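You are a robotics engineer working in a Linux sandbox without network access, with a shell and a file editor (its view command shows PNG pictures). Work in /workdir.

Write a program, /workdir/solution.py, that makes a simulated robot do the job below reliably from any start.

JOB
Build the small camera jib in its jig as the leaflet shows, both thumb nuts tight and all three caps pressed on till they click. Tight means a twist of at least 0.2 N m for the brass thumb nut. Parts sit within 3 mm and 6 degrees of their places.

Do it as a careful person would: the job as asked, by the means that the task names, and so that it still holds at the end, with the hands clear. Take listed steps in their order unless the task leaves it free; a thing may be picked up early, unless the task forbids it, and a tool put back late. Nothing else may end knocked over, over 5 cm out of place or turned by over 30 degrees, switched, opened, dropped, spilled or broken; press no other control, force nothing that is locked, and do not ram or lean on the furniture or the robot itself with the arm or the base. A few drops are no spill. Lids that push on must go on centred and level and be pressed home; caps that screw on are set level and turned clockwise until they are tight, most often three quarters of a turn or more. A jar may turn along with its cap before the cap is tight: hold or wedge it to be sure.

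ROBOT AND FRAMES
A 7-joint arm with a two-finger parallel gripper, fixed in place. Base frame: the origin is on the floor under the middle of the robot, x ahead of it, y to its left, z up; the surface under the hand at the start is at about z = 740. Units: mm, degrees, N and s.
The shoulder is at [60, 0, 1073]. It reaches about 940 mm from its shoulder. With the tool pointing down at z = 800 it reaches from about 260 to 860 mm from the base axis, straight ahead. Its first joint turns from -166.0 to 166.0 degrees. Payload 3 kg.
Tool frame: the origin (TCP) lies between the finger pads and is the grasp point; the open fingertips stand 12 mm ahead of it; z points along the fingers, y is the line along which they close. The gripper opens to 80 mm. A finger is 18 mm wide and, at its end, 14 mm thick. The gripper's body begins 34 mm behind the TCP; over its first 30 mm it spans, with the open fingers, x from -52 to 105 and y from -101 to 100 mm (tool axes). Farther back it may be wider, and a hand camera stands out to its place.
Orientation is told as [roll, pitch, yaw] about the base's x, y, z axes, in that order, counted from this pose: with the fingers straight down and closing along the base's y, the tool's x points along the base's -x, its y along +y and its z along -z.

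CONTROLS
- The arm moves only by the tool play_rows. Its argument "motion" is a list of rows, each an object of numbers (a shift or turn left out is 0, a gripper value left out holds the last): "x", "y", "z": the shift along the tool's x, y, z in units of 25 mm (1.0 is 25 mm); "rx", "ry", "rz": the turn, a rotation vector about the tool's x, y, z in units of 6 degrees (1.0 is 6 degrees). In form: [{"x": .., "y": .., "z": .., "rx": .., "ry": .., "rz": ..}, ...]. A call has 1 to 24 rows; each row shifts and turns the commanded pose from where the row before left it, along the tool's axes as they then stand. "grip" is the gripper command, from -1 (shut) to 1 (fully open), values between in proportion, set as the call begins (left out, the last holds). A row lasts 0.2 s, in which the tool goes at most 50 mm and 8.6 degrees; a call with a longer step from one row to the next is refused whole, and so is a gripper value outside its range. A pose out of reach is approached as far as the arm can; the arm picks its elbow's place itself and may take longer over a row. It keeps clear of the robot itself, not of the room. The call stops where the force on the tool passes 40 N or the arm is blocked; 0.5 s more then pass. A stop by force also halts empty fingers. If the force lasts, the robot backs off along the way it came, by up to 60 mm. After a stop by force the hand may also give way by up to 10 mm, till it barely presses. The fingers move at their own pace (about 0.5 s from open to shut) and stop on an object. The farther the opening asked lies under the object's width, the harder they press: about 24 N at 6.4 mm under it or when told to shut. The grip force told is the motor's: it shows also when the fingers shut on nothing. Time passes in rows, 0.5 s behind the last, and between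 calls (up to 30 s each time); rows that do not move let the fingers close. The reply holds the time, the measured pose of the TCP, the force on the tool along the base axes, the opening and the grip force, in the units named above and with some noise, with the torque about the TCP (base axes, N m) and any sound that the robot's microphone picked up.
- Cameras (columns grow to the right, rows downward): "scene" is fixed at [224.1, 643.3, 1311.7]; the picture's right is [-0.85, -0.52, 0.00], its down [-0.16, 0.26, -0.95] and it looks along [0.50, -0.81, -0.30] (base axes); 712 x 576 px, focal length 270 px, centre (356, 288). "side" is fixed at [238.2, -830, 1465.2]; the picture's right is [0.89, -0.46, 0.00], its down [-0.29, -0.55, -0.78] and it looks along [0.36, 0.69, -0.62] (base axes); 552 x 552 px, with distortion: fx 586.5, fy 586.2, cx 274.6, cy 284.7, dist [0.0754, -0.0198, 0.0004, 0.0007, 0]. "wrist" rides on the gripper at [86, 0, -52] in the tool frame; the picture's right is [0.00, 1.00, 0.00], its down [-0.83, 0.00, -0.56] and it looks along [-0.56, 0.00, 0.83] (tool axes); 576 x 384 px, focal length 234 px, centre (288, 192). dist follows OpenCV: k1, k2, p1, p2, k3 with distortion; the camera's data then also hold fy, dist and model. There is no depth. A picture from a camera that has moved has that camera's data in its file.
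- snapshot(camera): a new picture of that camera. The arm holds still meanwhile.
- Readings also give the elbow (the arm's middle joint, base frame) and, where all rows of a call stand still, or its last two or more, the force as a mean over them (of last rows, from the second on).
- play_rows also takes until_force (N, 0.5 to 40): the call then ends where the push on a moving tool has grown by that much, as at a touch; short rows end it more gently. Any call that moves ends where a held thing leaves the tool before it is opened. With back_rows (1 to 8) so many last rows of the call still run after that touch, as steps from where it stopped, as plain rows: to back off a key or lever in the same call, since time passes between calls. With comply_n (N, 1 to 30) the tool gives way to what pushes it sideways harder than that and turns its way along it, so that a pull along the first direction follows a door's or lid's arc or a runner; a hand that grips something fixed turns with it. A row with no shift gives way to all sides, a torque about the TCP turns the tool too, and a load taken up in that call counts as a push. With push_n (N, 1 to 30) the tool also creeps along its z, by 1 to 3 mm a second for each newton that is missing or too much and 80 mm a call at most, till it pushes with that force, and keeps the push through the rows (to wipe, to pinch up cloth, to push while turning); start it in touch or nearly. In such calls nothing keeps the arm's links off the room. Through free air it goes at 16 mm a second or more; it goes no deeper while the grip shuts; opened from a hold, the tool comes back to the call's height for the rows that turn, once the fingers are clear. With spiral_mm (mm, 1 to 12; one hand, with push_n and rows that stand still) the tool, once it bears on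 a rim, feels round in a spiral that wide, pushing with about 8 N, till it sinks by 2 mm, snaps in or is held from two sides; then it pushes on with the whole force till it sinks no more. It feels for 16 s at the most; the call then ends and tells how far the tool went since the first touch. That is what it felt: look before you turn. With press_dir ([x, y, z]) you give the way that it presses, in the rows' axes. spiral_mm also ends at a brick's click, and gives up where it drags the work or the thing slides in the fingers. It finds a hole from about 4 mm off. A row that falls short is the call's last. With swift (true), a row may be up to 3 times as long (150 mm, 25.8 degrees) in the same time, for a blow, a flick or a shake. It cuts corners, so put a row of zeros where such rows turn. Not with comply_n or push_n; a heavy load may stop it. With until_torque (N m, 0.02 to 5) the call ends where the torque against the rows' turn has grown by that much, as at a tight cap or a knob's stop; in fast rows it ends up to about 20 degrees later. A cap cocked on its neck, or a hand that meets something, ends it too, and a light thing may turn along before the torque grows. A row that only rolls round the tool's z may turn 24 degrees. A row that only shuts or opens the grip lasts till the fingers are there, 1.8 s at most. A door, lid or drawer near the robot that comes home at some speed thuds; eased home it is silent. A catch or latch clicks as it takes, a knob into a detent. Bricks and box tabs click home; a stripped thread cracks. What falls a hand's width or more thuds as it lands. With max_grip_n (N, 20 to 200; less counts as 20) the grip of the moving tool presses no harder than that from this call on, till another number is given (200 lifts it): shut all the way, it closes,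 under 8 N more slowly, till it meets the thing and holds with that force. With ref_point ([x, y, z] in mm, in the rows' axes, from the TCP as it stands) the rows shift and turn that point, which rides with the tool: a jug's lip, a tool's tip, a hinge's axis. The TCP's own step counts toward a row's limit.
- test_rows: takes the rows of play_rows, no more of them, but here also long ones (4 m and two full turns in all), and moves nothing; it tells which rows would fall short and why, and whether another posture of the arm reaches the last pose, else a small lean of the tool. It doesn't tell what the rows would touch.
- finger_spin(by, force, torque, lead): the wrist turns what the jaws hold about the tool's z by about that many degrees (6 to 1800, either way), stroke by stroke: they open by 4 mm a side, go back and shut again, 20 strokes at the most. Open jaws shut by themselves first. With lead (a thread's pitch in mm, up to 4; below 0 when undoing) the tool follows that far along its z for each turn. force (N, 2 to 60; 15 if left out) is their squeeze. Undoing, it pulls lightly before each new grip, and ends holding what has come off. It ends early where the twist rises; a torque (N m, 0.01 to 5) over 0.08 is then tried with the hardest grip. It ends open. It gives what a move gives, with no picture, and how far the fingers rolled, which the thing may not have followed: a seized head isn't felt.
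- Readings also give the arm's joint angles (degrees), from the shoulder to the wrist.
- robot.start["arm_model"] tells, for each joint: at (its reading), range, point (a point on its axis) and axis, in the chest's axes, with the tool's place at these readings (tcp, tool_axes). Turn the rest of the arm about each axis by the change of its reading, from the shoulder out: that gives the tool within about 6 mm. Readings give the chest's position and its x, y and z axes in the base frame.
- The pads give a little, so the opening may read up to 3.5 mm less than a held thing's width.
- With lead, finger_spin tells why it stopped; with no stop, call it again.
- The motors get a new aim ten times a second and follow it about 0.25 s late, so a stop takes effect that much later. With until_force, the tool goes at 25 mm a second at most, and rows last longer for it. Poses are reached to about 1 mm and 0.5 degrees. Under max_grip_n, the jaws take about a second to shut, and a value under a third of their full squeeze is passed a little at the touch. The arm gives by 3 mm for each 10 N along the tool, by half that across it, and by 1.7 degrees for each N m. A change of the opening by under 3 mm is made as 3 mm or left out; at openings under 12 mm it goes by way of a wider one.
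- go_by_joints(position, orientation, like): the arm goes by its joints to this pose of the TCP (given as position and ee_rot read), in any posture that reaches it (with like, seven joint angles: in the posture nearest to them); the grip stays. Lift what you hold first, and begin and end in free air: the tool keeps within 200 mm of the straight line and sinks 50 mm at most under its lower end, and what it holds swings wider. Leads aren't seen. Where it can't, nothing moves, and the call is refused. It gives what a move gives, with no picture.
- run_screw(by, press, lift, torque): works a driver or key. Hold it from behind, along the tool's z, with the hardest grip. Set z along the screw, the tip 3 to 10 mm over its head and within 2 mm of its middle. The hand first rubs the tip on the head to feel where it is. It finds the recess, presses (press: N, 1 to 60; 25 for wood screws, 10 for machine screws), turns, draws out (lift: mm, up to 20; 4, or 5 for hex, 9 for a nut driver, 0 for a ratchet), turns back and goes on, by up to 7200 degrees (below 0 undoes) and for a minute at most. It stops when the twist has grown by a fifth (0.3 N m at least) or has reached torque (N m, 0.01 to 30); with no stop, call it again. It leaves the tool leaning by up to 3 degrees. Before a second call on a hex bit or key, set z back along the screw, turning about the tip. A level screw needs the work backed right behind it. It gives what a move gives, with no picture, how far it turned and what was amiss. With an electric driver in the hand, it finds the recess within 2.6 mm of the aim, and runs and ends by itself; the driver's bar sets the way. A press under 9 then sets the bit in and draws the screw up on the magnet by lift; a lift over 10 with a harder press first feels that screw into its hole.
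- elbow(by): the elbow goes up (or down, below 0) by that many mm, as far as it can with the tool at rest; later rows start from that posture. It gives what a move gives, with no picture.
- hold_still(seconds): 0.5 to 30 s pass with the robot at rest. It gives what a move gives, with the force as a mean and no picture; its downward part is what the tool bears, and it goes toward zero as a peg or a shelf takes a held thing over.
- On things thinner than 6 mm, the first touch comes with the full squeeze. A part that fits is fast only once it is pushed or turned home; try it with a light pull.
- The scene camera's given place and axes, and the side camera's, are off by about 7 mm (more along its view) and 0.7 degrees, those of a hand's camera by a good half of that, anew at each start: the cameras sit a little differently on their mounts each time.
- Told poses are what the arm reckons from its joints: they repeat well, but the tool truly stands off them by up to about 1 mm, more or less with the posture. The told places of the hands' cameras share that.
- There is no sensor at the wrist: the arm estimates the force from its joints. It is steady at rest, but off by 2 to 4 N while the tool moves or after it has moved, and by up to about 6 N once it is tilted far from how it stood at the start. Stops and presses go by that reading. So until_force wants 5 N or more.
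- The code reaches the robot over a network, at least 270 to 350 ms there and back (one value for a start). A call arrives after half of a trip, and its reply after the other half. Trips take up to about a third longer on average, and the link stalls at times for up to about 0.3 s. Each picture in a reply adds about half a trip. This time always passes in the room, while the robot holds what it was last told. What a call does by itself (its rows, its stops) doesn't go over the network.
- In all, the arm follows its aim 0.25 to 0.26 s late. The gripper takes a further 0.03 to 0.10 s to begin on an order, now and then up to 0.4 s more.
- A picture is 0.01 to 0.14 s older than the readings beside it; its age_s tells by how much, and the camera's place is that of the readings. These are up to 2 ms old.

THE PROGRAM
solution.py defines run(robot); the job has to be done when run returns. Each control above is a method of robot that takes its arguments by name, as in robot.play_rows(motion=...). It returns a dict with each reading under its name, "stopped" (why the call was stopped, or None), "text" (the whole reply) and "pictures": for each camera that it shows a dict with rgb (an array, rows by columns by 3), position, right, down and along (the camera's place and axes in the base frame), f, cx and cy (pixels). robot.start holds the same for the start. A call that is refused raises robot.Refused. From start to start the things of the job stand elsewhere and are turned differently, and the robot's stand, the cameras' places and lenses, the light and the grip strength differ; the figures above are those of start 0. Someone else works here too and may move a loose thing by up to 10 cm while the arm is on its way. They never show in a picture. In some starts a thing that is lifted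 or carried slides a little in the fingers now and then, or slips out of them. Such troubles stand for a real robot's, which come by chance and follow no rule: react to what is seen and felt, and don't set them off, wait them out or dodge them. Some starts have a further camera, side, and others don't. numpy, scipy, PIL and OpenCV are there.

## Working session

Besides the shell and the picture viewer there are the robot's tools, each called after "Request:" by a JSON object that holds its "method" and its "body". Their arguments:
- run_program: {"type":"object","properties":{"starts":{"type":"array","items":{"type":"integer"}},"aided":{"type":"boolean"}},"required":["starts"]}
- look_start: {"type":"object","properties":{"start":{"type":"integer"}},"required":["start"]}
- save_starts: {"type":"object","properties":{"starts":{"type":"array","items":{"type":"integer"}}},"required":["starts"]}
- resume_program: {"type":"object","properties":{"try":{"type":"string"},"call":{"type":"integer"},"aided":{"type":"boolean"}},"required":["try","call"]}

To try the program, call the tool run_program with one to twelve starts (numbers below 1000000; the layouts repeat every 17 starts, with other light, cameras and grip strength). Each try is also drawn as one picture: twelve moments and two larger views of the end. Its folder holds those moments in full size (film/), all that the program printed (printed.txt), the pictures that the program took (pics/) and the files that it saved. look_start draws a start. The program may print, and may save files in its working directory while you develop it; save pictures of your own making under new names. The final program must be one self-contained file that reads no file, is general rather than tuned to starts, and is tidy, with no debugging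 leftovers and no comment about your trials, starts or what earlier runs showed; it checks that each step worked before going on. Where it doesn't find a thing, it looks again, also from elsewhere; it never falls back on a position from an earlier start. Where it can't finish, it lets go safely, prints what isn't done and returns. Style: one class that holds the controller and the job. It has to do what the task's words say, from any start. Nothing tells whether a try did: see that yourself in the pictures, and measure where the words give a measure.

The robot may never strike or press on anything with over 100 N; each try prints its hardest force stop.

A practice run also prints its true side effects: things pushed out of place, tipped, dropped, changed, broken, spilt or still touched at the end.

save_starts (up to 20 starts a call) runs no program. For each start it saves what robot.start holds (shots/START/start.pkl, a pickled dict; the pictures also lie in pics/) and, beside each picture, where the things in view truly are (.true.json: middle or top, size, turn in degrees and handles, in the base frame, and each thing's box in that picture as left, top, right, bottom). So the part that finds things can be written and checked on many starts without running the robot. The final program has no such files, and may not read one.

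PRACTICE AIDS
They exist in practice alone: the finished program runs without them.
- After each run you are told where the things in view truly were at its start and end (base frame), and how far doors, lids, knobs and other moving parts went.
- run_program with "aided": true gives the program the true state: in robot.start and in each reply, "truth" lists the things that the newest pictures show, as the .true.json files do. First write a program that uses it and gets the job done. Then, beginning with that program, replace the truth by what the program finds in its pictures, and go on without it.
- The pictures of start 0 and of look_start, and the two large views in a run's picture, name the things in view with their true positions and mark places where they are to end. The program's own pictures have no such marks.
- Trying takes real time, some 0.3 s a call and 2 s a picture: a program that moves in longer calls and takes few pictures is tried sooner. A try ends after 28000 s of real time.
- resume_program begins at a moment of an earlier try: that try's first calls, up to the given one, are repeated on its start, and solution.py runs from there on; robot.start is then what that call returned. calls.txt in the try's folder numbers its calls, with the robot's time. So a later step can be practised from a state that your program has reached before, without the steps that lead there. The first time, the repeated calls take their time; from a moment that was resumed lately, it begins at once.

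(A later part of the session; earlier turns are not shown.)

Request:
{"method": "run_program", "body": {"starts": [3,7]}}

```text
start 3: the program crashed; ended at 1024 s after 308 calls; force stops 1, the hardest at 42 N; side effects: none; picture: runs/012_start3/film.png
truly, at the start (base frame, mm): mast bracket middle [831.0, 157.0, 761.0], turned -122.0 degrees; camera bracket middle [750.0, -449.0, 763.0], turned -88.0 degrees; spacer middle [590.0, -294.0, 744.0], turned -99.0 degrees; spacer middle [446.0, -336.0, 744.0], turned -64.0 degrees; spacer middle [522.0, -372.0, 744.0], turned -124.0 degrees; spacer middle [597.0, -443.0, 744.0], turned -107.0 degrees; jib boom middle [535.0, -100.0, 765.0], turned -91.0 degrees; leveling bar middle [627.0, -53.0, 746.0], turned -103.0 degrees; large counterweight middle [473.0, 18.0, 747.0], turned -86.0 degrees; small counterweight middle [686.0, 126.0, 746.0], turned -95.0 degrees; brass thumb nut middle [630.0, 125.0, 748.0], turned -101.0 degrees; pin cap middle [629.0, -516.0, 747.0], turned -92.0 degrees; brass thumb nut middle [822.0, 242.0, 748.0], turned -110.0 degrees; pin cap middle [717.0, -528.0, 747.0], turned -76.0 degrees; post cap middle [537.0, 166.0, 748.0], turned -117.0 degrees
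truly, at the end (base frame, mm): mast bracket middle [748.0, -75.0, 773.0], turned -90.0 degrees; camera bracket middle [756.0, -332.0, 775.0], turned -90.0 degrees; spacer middle [793.0, -75.0, 770.0], turned -70.0 degrees; spacer middle [793.0, -316.0, 770.0], turned -19.0 degrees; spacer middle [739.0, -75.0, 770.0], turned -81.0 degrees; spacer middle [739.0, -315.0, 770.0], turned -62.0 degrees; jib boom middle [738.0, -130.0, 799.0], turned -90.0 degrees; leveling bar middle [793.0, -195.0, 780.0], turned 90.0 degrees; large counterweight middle [738.0, 54.0, 793.0], turned -26.0 degrees; small counterweight middle [738.0, 54.0, 806.0], turned -50.0 degrees; brass thumb nut middle [793.0, -75.0, 794.0], turned -137.0 degrees; pin cap middle [738.0, -315.0, 794.0], turned -77.0 degrees; brass thumb nut middle [738.0, -75.0, 794.0], turned -153.0 degrees; pin cap middle [793.0, -315.0, 794.0], turned -72.0 degrees; post cap middle [537.0, 166.0, 748.0], turned -117.0 degrees; leaflet middle [1015.0, -171.0, 873.0], turned -89.0 degrees
Traceback (most recent call last):
  File "solution.py", line 1017, in run
    JibBuilder(robot).build()
    ~~~~~~~~~~~~~~~~~~~~~~~^^
  File "solution.py", line 1013, in build
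    self.mount_part(*step)
    ~~~~~~~~~~~~~~~^^^^^^^
  File "solution.py", line 970, in mount_part
    thing = self.nearest(name)
  File "solution.py", line 963, in nearest
    raise Trouble(f"no {name} was found")
<run_path>.Trouble: no post cap was found

start 7: the program ran to its end; ended at 1138 s after 354 calls; force stops 2, the hardest at 42 N; side effects: none; picture: runs/012_start7/film.png
truly, at the start (base frame, mm): mast bracket middle [758.0, 118.0, 761.0], turned -96.0 degrees; camera bracket middle [807.0, -448.0, 763.0], turned -58.0 degrees; spacer middle [715.0, -459.0, 744.0], turned -56.0 degrees; spacer middle [508.0, -345.0, 744.0], turned -57.0 degrees; spacer middle [625.0, -385.0, 744.0], turned -67.0 degrees; spacer middle [576.0, -455.0, 744.0], turned -119.0 degrees; jib boom middle [561.0, -120.0, 765.0], turned -92.0 degrees; leveling bar middle [653.0, -113.0, 746.0], turned -87.0 degrees; large counterweight middle [604.0, 157.0, 747.0], turned -85.0 degrees; small counterweight middle [652.0, 305.0, 746.0], turned -116.0 degrees; brass thumb nut middle [847.0, 204.0, 748.0], turned -100.0 degrees; pin cap middle [614.0, -528.0, 747.0], turned -113.0 degrees; brass thumb nut middle [796.0, 263.0, 748.0], turned -117.0 degrees; pin cap middle [666.0, -539.0, 747.0], turned -67.0 degrees; post cap middle [622.0, 237.0, 748.0], turned -107.0 degrees
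truly, at the end (base frame, mm): mast bracket middle [748.0, -75.0, 775.0], turned -90.0 degrees; camera bracket middle [757.0, -331.0, 778.0], turned -90.0 degrees; spacer middle [794.0, -316.0, 775.0], turned -27.0 degrees; spacer middle [738.0, -75.0, 771.0], turned -10.0 degrees; spacer middle [793.0, -75.0, 773.0], turned -36.0 degrees; spacer middle [739.0, -315.0, 773.0], turned -74.0 degrees; jib boom middle [738.0, -129.0, 801.0], turned -90.0 degrees; leveling bar middle [793.0, -196.0, 784.0], turned -90.0 degrees; large counterweight middle [738.0, 56.0, 793.0], turned -41.0 degrees; small counterweight middle [738.0, 56.0, 806.0], turned -146.0 degrees; brass thumb nut middle [792.0, -75.0, 797.0], turned -129.0 degrees; pin cap middle [739.0, -315.0, 797.0], turned -98.0 degrees; brass thumb nut middle [737.0, -75.0, 795.0], turned -153.0 degrees; pin cap middle [793.0, -315.0, 799.0], turned -50.0 degrees; post cap middle [737.0, 56.0, 821.0], turned -139.0 degrees; leaflet middle [982.0, -78.0, 873.0], turned -76.0 degrees
```

```bash
cd /workdir && grep " map " runs/012_start3/log.txt; awk '/STEP 8/,0' runs/012_start3/log.txt | grep -E "STEP|pick|hold|local|down|check|STOP|EXTRA|pressed" | cut -c1-330
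```

```text
[23] map boom 537,-102 -91 s0.73; levelling bar 628,-54 77 s0.65; mast bracket 834,156 -32 s0.73; camera bracket 751,-435 2 s0.57; large counterweight 473,17 -0 s0.79; small counterweight 688,125 -0 s0.63; thumb nut 825,242 -0 s0.75; thumb nut 632,124 -0 s0.74; pin cap 630,-518 0 s0.86; pin cap 718,-530 0 s0.83; spacer 523,-373 -0 s0.81; spacer 591,-295 -0 s0.73; spacer 446,-337 0 s0.73; spacer 598,-445 0 s0.71
[166] STEP 8 thumb nut t 307.8
[169]   pick thumb nut 0 5.0 lean 0 yaw 15.0 0.0 open 41.4 early 0 cost 6.24
[177]   hold [-0.7  -0.24 -0.19  0.05 -0.64  0.  ] 0.75 wide [-1.28 -0.36  0.3   0.07 -2.38  0.01] 0.95
[177]   local [ 0.05 -0.04  0.01 -0.    0.    0.  ] 0.83
[180]     > {'until_force': 12} [794.9, -75.8, 810.5] [-0.1, -0.1, -0.3] F [-0.6, 0.2, 2.3] T [-0.11, 0.09, 0.13] w 24.5 39.8 STOP stopped in row 5: the force on the tool changed by as much as was asked; the commanded pose now lies on the row's line, as far along as the tool got 
[180]   down [ 0.41 -0.18  7.7 ]
[181]     > {} [793.7, -75.7, 808.7] [0.8, 0.3, -121.3] F [0.8, 0.6, 0.6] T [-0.03, 0.21, -0.06] w 39.2 0.1  ('EXTRA', {'fingers rolled': 1020.0, 'strokes': 7})
[182]     > {} [793.5, -75.8, 807.3] [0.4, 0.0, -122.0] F [-0.3, 0.1, 1.4] T [-0.07, 0.08, 0.08] w 38.8 0.0  ('EXTRA', {'fingers rolled': 900.0, 'strokes': 6})
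[183]     > {} [793.4, -74.7, 805.6] [0.3, -0.5, -122.2] F [-0.5, -0.2, 1.6] T [-0.03, 0.04, 0.1] w 39.2 0.0  ('EXTRA', {'fingers rolled': 900.0, 'strokes': 6})
[184]     > {} [793.7, -75.7, 805.4] [-0.2, -0.4, 7.1] F [0.4, 0.3, 0.9] T [-0.02, 0.23, 0.1] w 39.2 0.0  ('EXTRA', {'fingers rolled': 651.0, 'strokes': 6})
[189]   check thumb nut [ 0.48 -0.41  0.01 -0.   -0.01 -0.  ] 0.95 rise [-0.05 -0.23  1.02  0.15 -0.62 -0.  ] 0.93
[189] STEP 9 thumb nut t 587.5
[192]   pick thumb nut 0 5.0 lean 6 yaw 15.0 15.0 open 41.4 early 0 cost 5.92
[198]     > {'until_force': 7} [581.4, 128.3, 757.7] [0.0, -5.7, 11.4] F [0.2, -0.2, 0.5] T [-0.06, 0.05, 0.02] w 24.8 40.4 STOP stopped in row 7: the force on the tool changed by as much as was asked; the commanded pose now lies on the row's line, as far along as the tool got 
[203]   pick thumb nut 0 5.0 lean 0 yaw 15.0 0.0 open 41.4 early 0 cost 6.17
[210]   hold [-0.46 -0.13  0.11  0.06 -0.4  -0.  ] 0.82 wide [-1.6  -0.2   0.93  0.04 -1.69  0.  ] 0.93
[210]   local [ 0.23  0.45  0.01  0.    0.   -0.02] 0.84
[213]     > {'until_force': 12} [740.1, -76.0, 810.1] [-0.2, -0.1, -0.4] F [-1.2, 1.3, 2.4] T [-0.13, -0.05, 0.02] w 25.2 40.6 STOP stopped in row 6: the force on the tool changed by as much as was asked; the commanded pose now lies on the row's line, as far along as the tool got 
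[213]   down [-0.09 -0.29  7.7 ]
[214]     > {} [738.9, -75.8, 808.0] [0.9, 0.1, -130.9] F [-0.7, -0.1, 1.5] T [0.02, 0.0, -0.01] w 40.2 0.1  ('EXTRA', {'fingers rolled': 1030.0, 'strokes': 7})
[215]     > {} [738.8, -75.5, 805.8] [0.1, 0.0, -131.6] F [0.3, 0.8, 0.4] T [-0.1, 0.06, 0.03] w 39.2 0.2  ('EXTRA', {'fingers rolled': 900.0, 'strokes': 6})
[216]     > {} [739.3, -75.6, 806.3] [0.0, 0.2, -31.2] F [0.7, 0.6, 0.5] T [-0.08, 0.08, -0.02] w 39.9 0.0 STOP the twist at the wrist rose to the torque asked for ('EXTRA', {'fingers rolled': 436.0, 'strokes': 5})
[217]     > {} [738.5, -74.3, 807.0] [-0.1, 0.5, -131.4] F [1.3, 0.4, 1.1] T [-0.03, 0.1, 0.12] w 39.2 0.1  ('EXTRA', {'fingers rolled': 1000.0, 'strokes': 7})
[222]   check thumb nut [ 0.29  0.15  0.01  0.   -0.02 -0.  ] 0.97 rise [-0.    0.16  0.74 -0.1  -0.87  0.  ] 0.95
[222] STEP 10 pin cap t 877.5
[225]   pick pin cap 0 3.5 lean 24 yaw -45.0 -30.0 open 36 early 0 cost 15.47
[236]   pick pin cap 0 3.5 lean 3 yaw -30.0 -30.0 open 36 early 0 cost 10.21
[244]   hold [-1.57  0.23 -0.16 -0.02 -0.43  0.  ] 0.8 wide [-1.06  0.29 -0.49 -0.02 -2.51  0.  ] 1.0
[244]   local [ 0.13 -0.28 -0.   -0.    0.    0.02] 0.73
[246]     > {'until_force': 12} [795.3, -316.1, 810.6] [-0.1, -2.8, -30.1] F [-0.7, 0.8, 2.4] T [-0.05, 0.08, 0.17] w 19.2 40.2 STOP stopped in row 6: the force on the tool changed by as much as was asked; the commanded pose now lies on the row's line, as far along as the tool got 
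[246]   down [-0.43  0.05  8.8 ]
[247]     > {'until_force': 15} [795.5, -316.5, 802.9] [0.0, -3.0, -30.0] F [-7.9, 3.5, 10.6] T [-0.01, 0.06, 0.12] w 19.2 39.6  ('EXTRA', {'heard': 'snap'})
[247]   pressed 15 [-0.17 -0.36  1.1 ]
[248]   pressed 25 [ 0.5 -1.  -2.2]
[249]     > {'until_force': 32} [796.2, -317.1, 799.5] [0.1, -3.2, -30.1] F [-8.4, 3.4, 3.2] T [-0.01, -0.02, 0.01] w 19.2 40.2 STOP stopped in row 4: the force on the tool passed its limit at 42 N (the readings are from after the stop) ('EXTRA', {'stops so far': '1, the hardest at 42 N'})
[249]   pressed 32 [ 0.59 -0.96 -2.3 ]
[250]     > {'grip': -0.30000000000000004} [796.2, -317.0, 799.8] [0.1, -3.3, -30.1] F [-0.8, 1.0, 1.0] T [-0.07, 0.0, 0.08] w 28.3 0.3  ('EXTRA', {'stops so far': '1, the hardest at 42 N'})
[251]     > {} [797.0, -317.9, 838.0] [0.1, -3.3, -30.1] F [-0.5, 0.5, -0.8] T [-0.09, -0.15, -0.04] w 28.3 0.2  ('EXTRA', {'stops so far': '1, the hardest at 42 N'})
[252]     > {'grip': 1.0} [797.2, -317.8, 838.2] [0.1, -3.3, -30.1] F [-0.4, 0.5, -0.8] T [-0.05, -0.16, -0.04] w 80.1 0.0  ('EXTRA', {'stops so far': '1, the hardest at 42 N'})
[253]     > {} [780.4, -308.6, 867.7] [0.0, -12.0, -23.2] F [0.5, 0.1, -0.6] T [0.03, 0.02, 0.0] w 80.1 0.1  ('EXTRA', {'stops so far': '1, the hardest at 42 N'})
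[254]   check pin cap [ 0.66 -0.5  -0.   -0.   -0.01 -0.  ] 0.95 rise [ 0.02 -0.14  0.74 -0.06 -0.31 -0.  ] 0.9
[254] STEP 11 pin cap t 931.2
[255]     > {'grip': 1.0} [780.4, -308.9, 867.8] [0.0, -12.0, -23.3] F [1.0, 0.3, -0.5] T [0.0, 0.01, 0.05] w 80.1 0.0  ('EXTRA', {'stops so far': '1, the hardest at 42 N'})
[256]     > {} [629.1, -518.0, 824.0] [0.1, 0.0, -42.1] F [-0.2, 0.3, 0.8] T [-0.04, 0.09, 0.13] w 80.1 0.1  ('EXTRA', {'stops so far': '1, the hardest at 42 N'})
[257]   pick pin cap 0 3.5 lean 0 yaw -45.0 -30.0 open 36 early 0 cost 8.44
[258]     > {} [630.2, -517.2, 779.6] [0.1, -0.1, -45.0] F [-0.2, -0.1, 1.3] T [0.12, 0.22, 0.12] w 80.1 0.0  ('EXTRA', {'stops so far': '1, the hardest at 42 N'})
[259]     > {'grip': -0.09999999999999998} [630.1, -517.0, 779.7] [0.1, -0.1, -44.9] F [-0.1, 0.2, 0.9] T [0.01, 0.16, 0.1] w 36.4 0.0  ('EXTRA', {'stops so far': '1, the hardest at 42 N'})
[260]     > {} [629.7, -518.1, 780.7] [0.1, -0.1, -44.9] F [0.7, 0.4, 0.6] T [0.01, 0.2, 0.01] w 36.4 0.0  ('EXTRA', {'stops so far': '1, the hardest at 42 N'})
[261]     > {'until_force': 10} [629.6, -516.7, 755.6] [-0.1, 0.4, -45.5] F [-0.2, -0.3, 1.0] T [0.04, 0.08, 0.07] w 36.4 0.0  ('EXTRA', {'stops so far': '1, the hardest at 42 N'})
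[262]     > {'grip': -1.0} [629.6, -516.5, 755.4] [-0.1, 0.4, -45.4] F [-0.1, -0.3, 1.0] T [0.03, 0.1, 0.07] w 19.2 40.0  ('EXTRA', {'stops so far': '1, the hardest at 42 N'})
[263]     > {} [738.8, -315.2, 820.4] [-0.4, 0.0, -29.8] F [0.6, 0.1, -0.3] T [-0.09, -0.01, -0.03] w 19.2 40.3  ('EXTRA', {'stops so far': '1, the hardest at 42 N'})
[264]   hold [-0.17  0.22 -0.05 -0.04 -0.3  -0.  ] 0.46 wide [-0.41  0.48  0.2  -0.05 -2.86 -0.01] 0.81
[264]   local [ 0.49 -0.36  0.01 -0.    0.    0.01] 0.84
[265]     > {} [739.7, -315.2, 821.3] [0.3, 0.1, -29.8] F [1.4, 0.1, 0.6] T [-0.04, 0.14, 0.02] w 19.2 39.8  ('EXTRA', {'stops so far': '1, the hardest at 42 N'})
[266]     > {} [739.5, -315.3, 821.2] [-0.3, 0.0, -30.4] F [0.5, 0.8, 0.3] T [-0.1, 0.09, 0.01] w 19.2 39.5  ('EXTRA', {'stops so far': '1, the hardest at 42 N'})
[267]     > {'until_force': 12} [739.2, -315.9, 802.7] [-0.2, -0.1, -30.3] F [-3.5, 0.0, 7.8] T [0.15, 0.09, 0.03] w 19.2 40.4  ('EXTRA', {'stops so far': '1, the hardest at 42 N'})
[267]   down [-0.21 -0.73  1.31]
[268]     > {'until_force': 15} [739.0, -316.0, 801.6] [-0.2, -0.2, -30.3] F [-2.4, 0.4, 4.4] T [0.04, 0.12, 0.09] w 19.2 40.2 STOP stopped in row 6: the force on the tool changed by as much as was asked; the commanded pose now lies on the row's line, as far along as the tool got ('EXTRA', {'heard': 'snap', 'stops so far': '1, t
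[268]   pressed 15 [-0.38 -0.84  0.21]
[269]     > {'until_force': 25} [739.1, -316.1, 801.5] [-0.2, -0.3, -30.3] F [-3.6, 1.1, 5.3] T [-0.05, -0.03, 0.15] w 19.2 40.2 STOP stopped in row 7: the force on the tool changed by as much as was asked; the commanded pose now lies on the row's line, as far along as the tool got ('EXTRA', {'stops so far': '1, the hardest at 4
[269]   pressed 25 [-0.26 -0.95  0.11]
[270]     > {'until_force': 32} [739.3, -316.2, 801.1] [-0.2, -0.6, -30.3] F [-15.0, 4.5, 28.2] T [0.01, 0.12, 0.15] w 19.2 40.0  ('EXTRA', {'stops so far': '1, the hardest at 42 N'})
[270]   pressed 32 [ 0.01 -1.1  -0.28]
[271]     > {'grip': -0.30000000000000004} [739.1, -316.2, 801.0] [-0.2, -0.7, -30.3] F [-0.6, -0.4, 0.7] T [0.04, 0.0, 0.07] w 28.0 0.0  ('EXTRA', {'stops so far': '1, the hardest at 42 N'})
[272]     > {} [739.3, -315.5, 826.1] [-0.3, -0.2, -30.3] F [0.3, -0.1, -0.9] T [0.07, 0.1, 0.02] w 28.0 0.0  ('EXTRA', {'stops so far': '1, the hardest at 42 N'})
[273]     > {'grip': 1.0} [739.4, -315.7, 826.5] [-0.3, -0.2, -30.3] F [0.0, 0.1, -0.5] T [0.01, 0.04, -0.01] w 80.1 0.1  ('EXTRA', {'stops so far': '1, the hardest at 42 N'})
[274]     > {} [739.6, -315.1, 869.9] [0.0, 0.2, -24.8] F [-0.2, -0.8, 0.4] T [0.11, 0.04, 0.07] w 80.1 0.0  ('EXTRA', {'stops so far': '1, the hardest at 42 N'})
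[275]   check pin cap [-0.22 -0.74 -0.   -0.01 -0.    0.  ] 0.94 rise [-0.28 -0.53  0.35 -0.06 -0.47 -0.  ] 0.9
[275] STEP 12 large counterweight t 965.5
[276]     > {'grip': 1.0} [739.7, -315.2, 870.1] [0.0, 0.2, -24.9] F [-0.3, -0.9, 0.6] T [0.12, 0.03, 0.07] w 80.1 0.0  ('EXTRA', {'stops so far': '1, the hardest at 42 N'})
[277]     > {} [467.7, 17.3, 828.8] [0.0, -0.1, 2.2] F [-0.4, -0.9, 0.8] T [0.12, 0.08, 0.09] w 80.1 0.0  ('EXTRA', {'stops so far': '1, the hardest at 42 N'})
[278]   pick large counterweight 0 2.5 lean 0 yaw 0.0 60.0 open 72 early 0 cost 6.53
[279]     > {} [474.0, 17.8, 779.0] [0.0, -0.1, 0.2] F [-0.2, -0.2, 1.5] T [0.02, 0.08, 0.12] w 80.1 0.1  ('EXTRA', {'stops so far': '1, the hardest at 42 N'})
[280]     > {'grip': 0.8} [474.1, 17.9, 778.9] [0.0, -0.1, 0.2] F [-0.1, -0.2, 1.4] T [0.02, 0.1, 0.11] w 72.1 0.1  ('EXTRA', {'stops so far': '1, the hardest at 42 N'})
[281]     > {'until_force': 10} [474.1, 17.7, 754.1] [0.0, -0.1, 0.2] F [0.3, 0.7, 2.0] T [0.01, 0.12, 0.09] w 72.1 0.0  ('EXTRA', {'stops so far': '1, the hardest at 42 N'})
[282]     > {'grip': -1.0} [474.3, 18.5, 754.4] [-0.1, -0.1, 0.2] F [0.5, -0.7, 2.3] T [0.04, 0.04, 0.0] w 55.6 40.2  ('EXTRA', {'stops so far': '1, the hardest at 42 N'})
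[283]     > {} [740.4, 51.8, 846.4] [0.1, -0.1, 59.8] F [-0.7, -0.9, -1.8] T [0.04, -0.04, 0.02] w 55.6 39.6  ('EXTRA', {'stops so far': '1, the hardest at 42 N'})
[284]   hold [-1.07 -0.52  0.38  0.15  0.57 -0.  ] 0.82 wide [-1.58 -0.4   0.82  0.26  0.13 -0.  ] 0.75
[284]   local [ 0.53  1.4  -0.   -0.    0.    0.03] 0.95
[285]     > {} [739.8, 53.4, 847.0] [0.1, -0.1, 59.8] F [-0.7, 0.2, -1.9] T [-0.05, -0.06, 0.0] w 55.6 40.5  ('EXTRA', {'stops so far': '1, the hardest at 42 N'})
[286]     > {'until_force': 12} [740.3, 54.5, 835.9] [0.1, -0.1, 59.8] F [0.1, 1.3, -0.4] T [-0.01, 0.01, -0.02] w 55.6 40.3 STOP stopped in row 6: the force on the tool changed by as much as was asked; the commanded pose now lies on the row's line, as far along as the tool got ('EXTRA', {'stops so far': '1, the hardest at 42 N'
[286]   down [ 0.11  1.3  35.5 ]
[287]     > {'until_force': 12} [740.1, 53.5, 836.2] [0.1, -0.1, 59.8] F [-1.4, 1.8, 1.2] T [-0.12, 0.08, 0.11] w 55.6 39.0 STOP stopped in row 3: the force on the tool changed by as much as was asked; the commanded pose now lies on the row's line, as far along as the tool got ('EXTRA', {'stops so far': '1, the hardest at 42 N'}
[287]   down [-0.09  0.3  35.8 ]
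[288]     > {'until_force': 12} [739.4, 54.7, 801.0] [0.1, -0.1, 59.8] F [0.1, 3.4, -0.6] T [0.13, 0.07, 0.17] w 55.6 39.8 STOP stopped in row 10: the force on the tool changed by as much as was asked; the commanded pose now lies on the row's line, as far along as the tool got ('EXTRA', {'stops so far': '1, the hardest at 42 N'}
[288]   down [-0.79  1.5   0.6 ]
[289]     > {'grip': 0.6000000000000001} [740.3, 52.9, 800.7] [0.1, -0.1, 59.8] F [0.6, 0.6, 0.6] T [-0.02, 0.09, 0.07] w 63.7 0.1  ('EXTRA', {'stops so far': '1, the hardest at 42 N'})
[290]     > {} [740.0, 53.2, 840.5] [0.1, -0.2, 59.8] F [0.9, -0.4, -0.9] T [0.01, 0.13, 0.04] w 63.7 0.1  ('EXTRA', {'stops so far': '1, the hardest at 42 N'})
[291]     > {'grip': 1.0} [740.1, 53.2, 840.4] [0.1, -0.1, 59.8] F [0.8, -0.5, -0.8] T [0.01, 0.11, 0.03] w 79.4 0.0  ('EXTRA', {'stops so far': '1, the hardest at 42 N'})
[292]     > {} [734.5, 52.8, 876.9] [-0.1, 0.0, 4.4] F [0.1, -0.3, 0.4] T [-0.03, 0.13, 0.08] w 79.4 0.0  ('EXTRA', {'stops so far': '1, the hardest at 42 N'})
[293]   check large counterweight [-0.    0.65 -0.03 -0.01  0.    0.  ] 0.87 rise [ 0.13  0.54 -0.24 -0.66 -0.13 -0.  ] 0.88
[293] STEP 13 small counterweight t 997.2
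[294]     > {'grip': 1.0} [734.4, 52.9, 876.7] [-0.1, 0.1, 4.6] F [0.4, 0.0, 0.8] T [-0.04, 0.14, 0.17] w 79.4 0.0  ('EXTRA', {'stops so far': '1, the hardest at 42 N'})
[295]     > {} [684.4, 124.1, 826.9] [-0.1, -0.1, 11.2] F [-1.0, 0.6, 0.7] T [-0.18, -0.04, 0.05] w 79.4 0.0  ('EXTRA', {'stops so far': '1, the hardest at 42 N'})
[296]   pick small counterweight 0 2.5 lean 0 yaw -45.0 0.0 open 60 early 0 cost 14.71
[297]     > {} [687.6, 125.1, 778.6] [0.2, 0.0, -45.0] F [0.4, -0.6, 1.7] T [-0.01, 0.09, 0.1] w 79.4 0.0  ('EXTRA', {'stops so far': '1, the hardest at 42 N'})
[298]     > {'grip': 0.5} [687.4, 125.0, 778.9] [0.2, -0.1, -45.0] F [0.2, -0.5, 1.5] T [-0.02, 0.07, 0.11] w 59.5 0.0  ('EXTRA', {'stops so far': '1, the hardest at 42 N'})
[299]     > {'until_force': 10} [687.6, 125.1, 754.9] [0.2, -0.1, -45.0] F [0.0, 0.0, 0.6] T [-0.05, 0.11, 0.06] w 59.5 0.0  ('EXTRA', {'stops so far': '1, the hardest at 42 N'})
[300]     > {'grip': -1.0} [687.4, 125.3, 754.4] [-0.4, 0.3, -44.9] F [-0.8, 0.0, 1.8] T [-0.02, 0.12, -0.05] w 43.4 40.0  ('EXTRA', {'stops so far': '1, the hardest at 42 N'})
[301]     > {} [739.6, 53.3, 846.6] [0.1, -0.2, -0.1] F [-0.3, 0.0, -0.4] T [-0.1, 0.08, -0.02] w 43.4 40.1  ('EXTRA', {'stops so far': '1, the hardest at 42 N'})
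[302]   hold [-1.17 -0.18 -0.08 -0.04  0.04  0.  ] 0.9 wide [-1.52 -0.15  0.67 -0.02 -1.87  0.  ] 0.93
[302]   local [ 0.51  1.3   0.    0.   -0.   -0.01] 0.82
[303]     > {'until_force': 12} [740.0, 53.9, 814.5] [0.0, -0.2, -0.3] F [-0.2, 3.0, 4.9] T [-0.2, 0.1, 0.15] w 43.4 40.2  ('EXTRA', {'stops so far': '1, the hardest at 42 N'})
[303]   down [0.12 0.69 0.1 ]
[304]     > {'grip': 0.30000000000000004} [739.9, 53.8, 814.5] [0.0, -0.2, -0.3] F [0.0, 0.4, 1.0] T [-0.1, 0.0, 0.09] w 52.5 0.0  ('EXTRA', {'stops so far': '1, the hardest at 42 N'})
[305]     > {} [739.3, 52.4, 851.9] [0.0, -0.2, 0.2] F [-0.3, -0.6, -0.8] T [0.16, 0.03, 0.13] w 52.5 0.0  ('EXTRA', {'stops so far': '1, the hardest at 42 N'})
[306]     > {'grip': 1.0} [739.7, 52.4, 851.8] [0.0, -0.3, 0.2] F [-0.4, -0.2, -0.2] T [0.02, -0.02, 0.05] w 80.1 0.1  ('EXTRA', {'stops so far': '1, the hardest at 42 N'})
[307]     > {} [736.1, 53.4, 887.6] [0.2, 0.1, 4.3] F [0.0, 0.1, -0.6] T [0.05, 0.02, 0.07] w 80.1 0.1  ('EXTRA', {'stops so far': '1, the hardest at 42 N'})
[308]   check small counterweight [ 0.05  0.7   0.    0.   -0.01  0.  ] 0.91 rise [ 0.02  0.52  0.08 -0.4  -0.43  0.  ] 0.88
[308] STEP 14 post cap t 1023.5
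```

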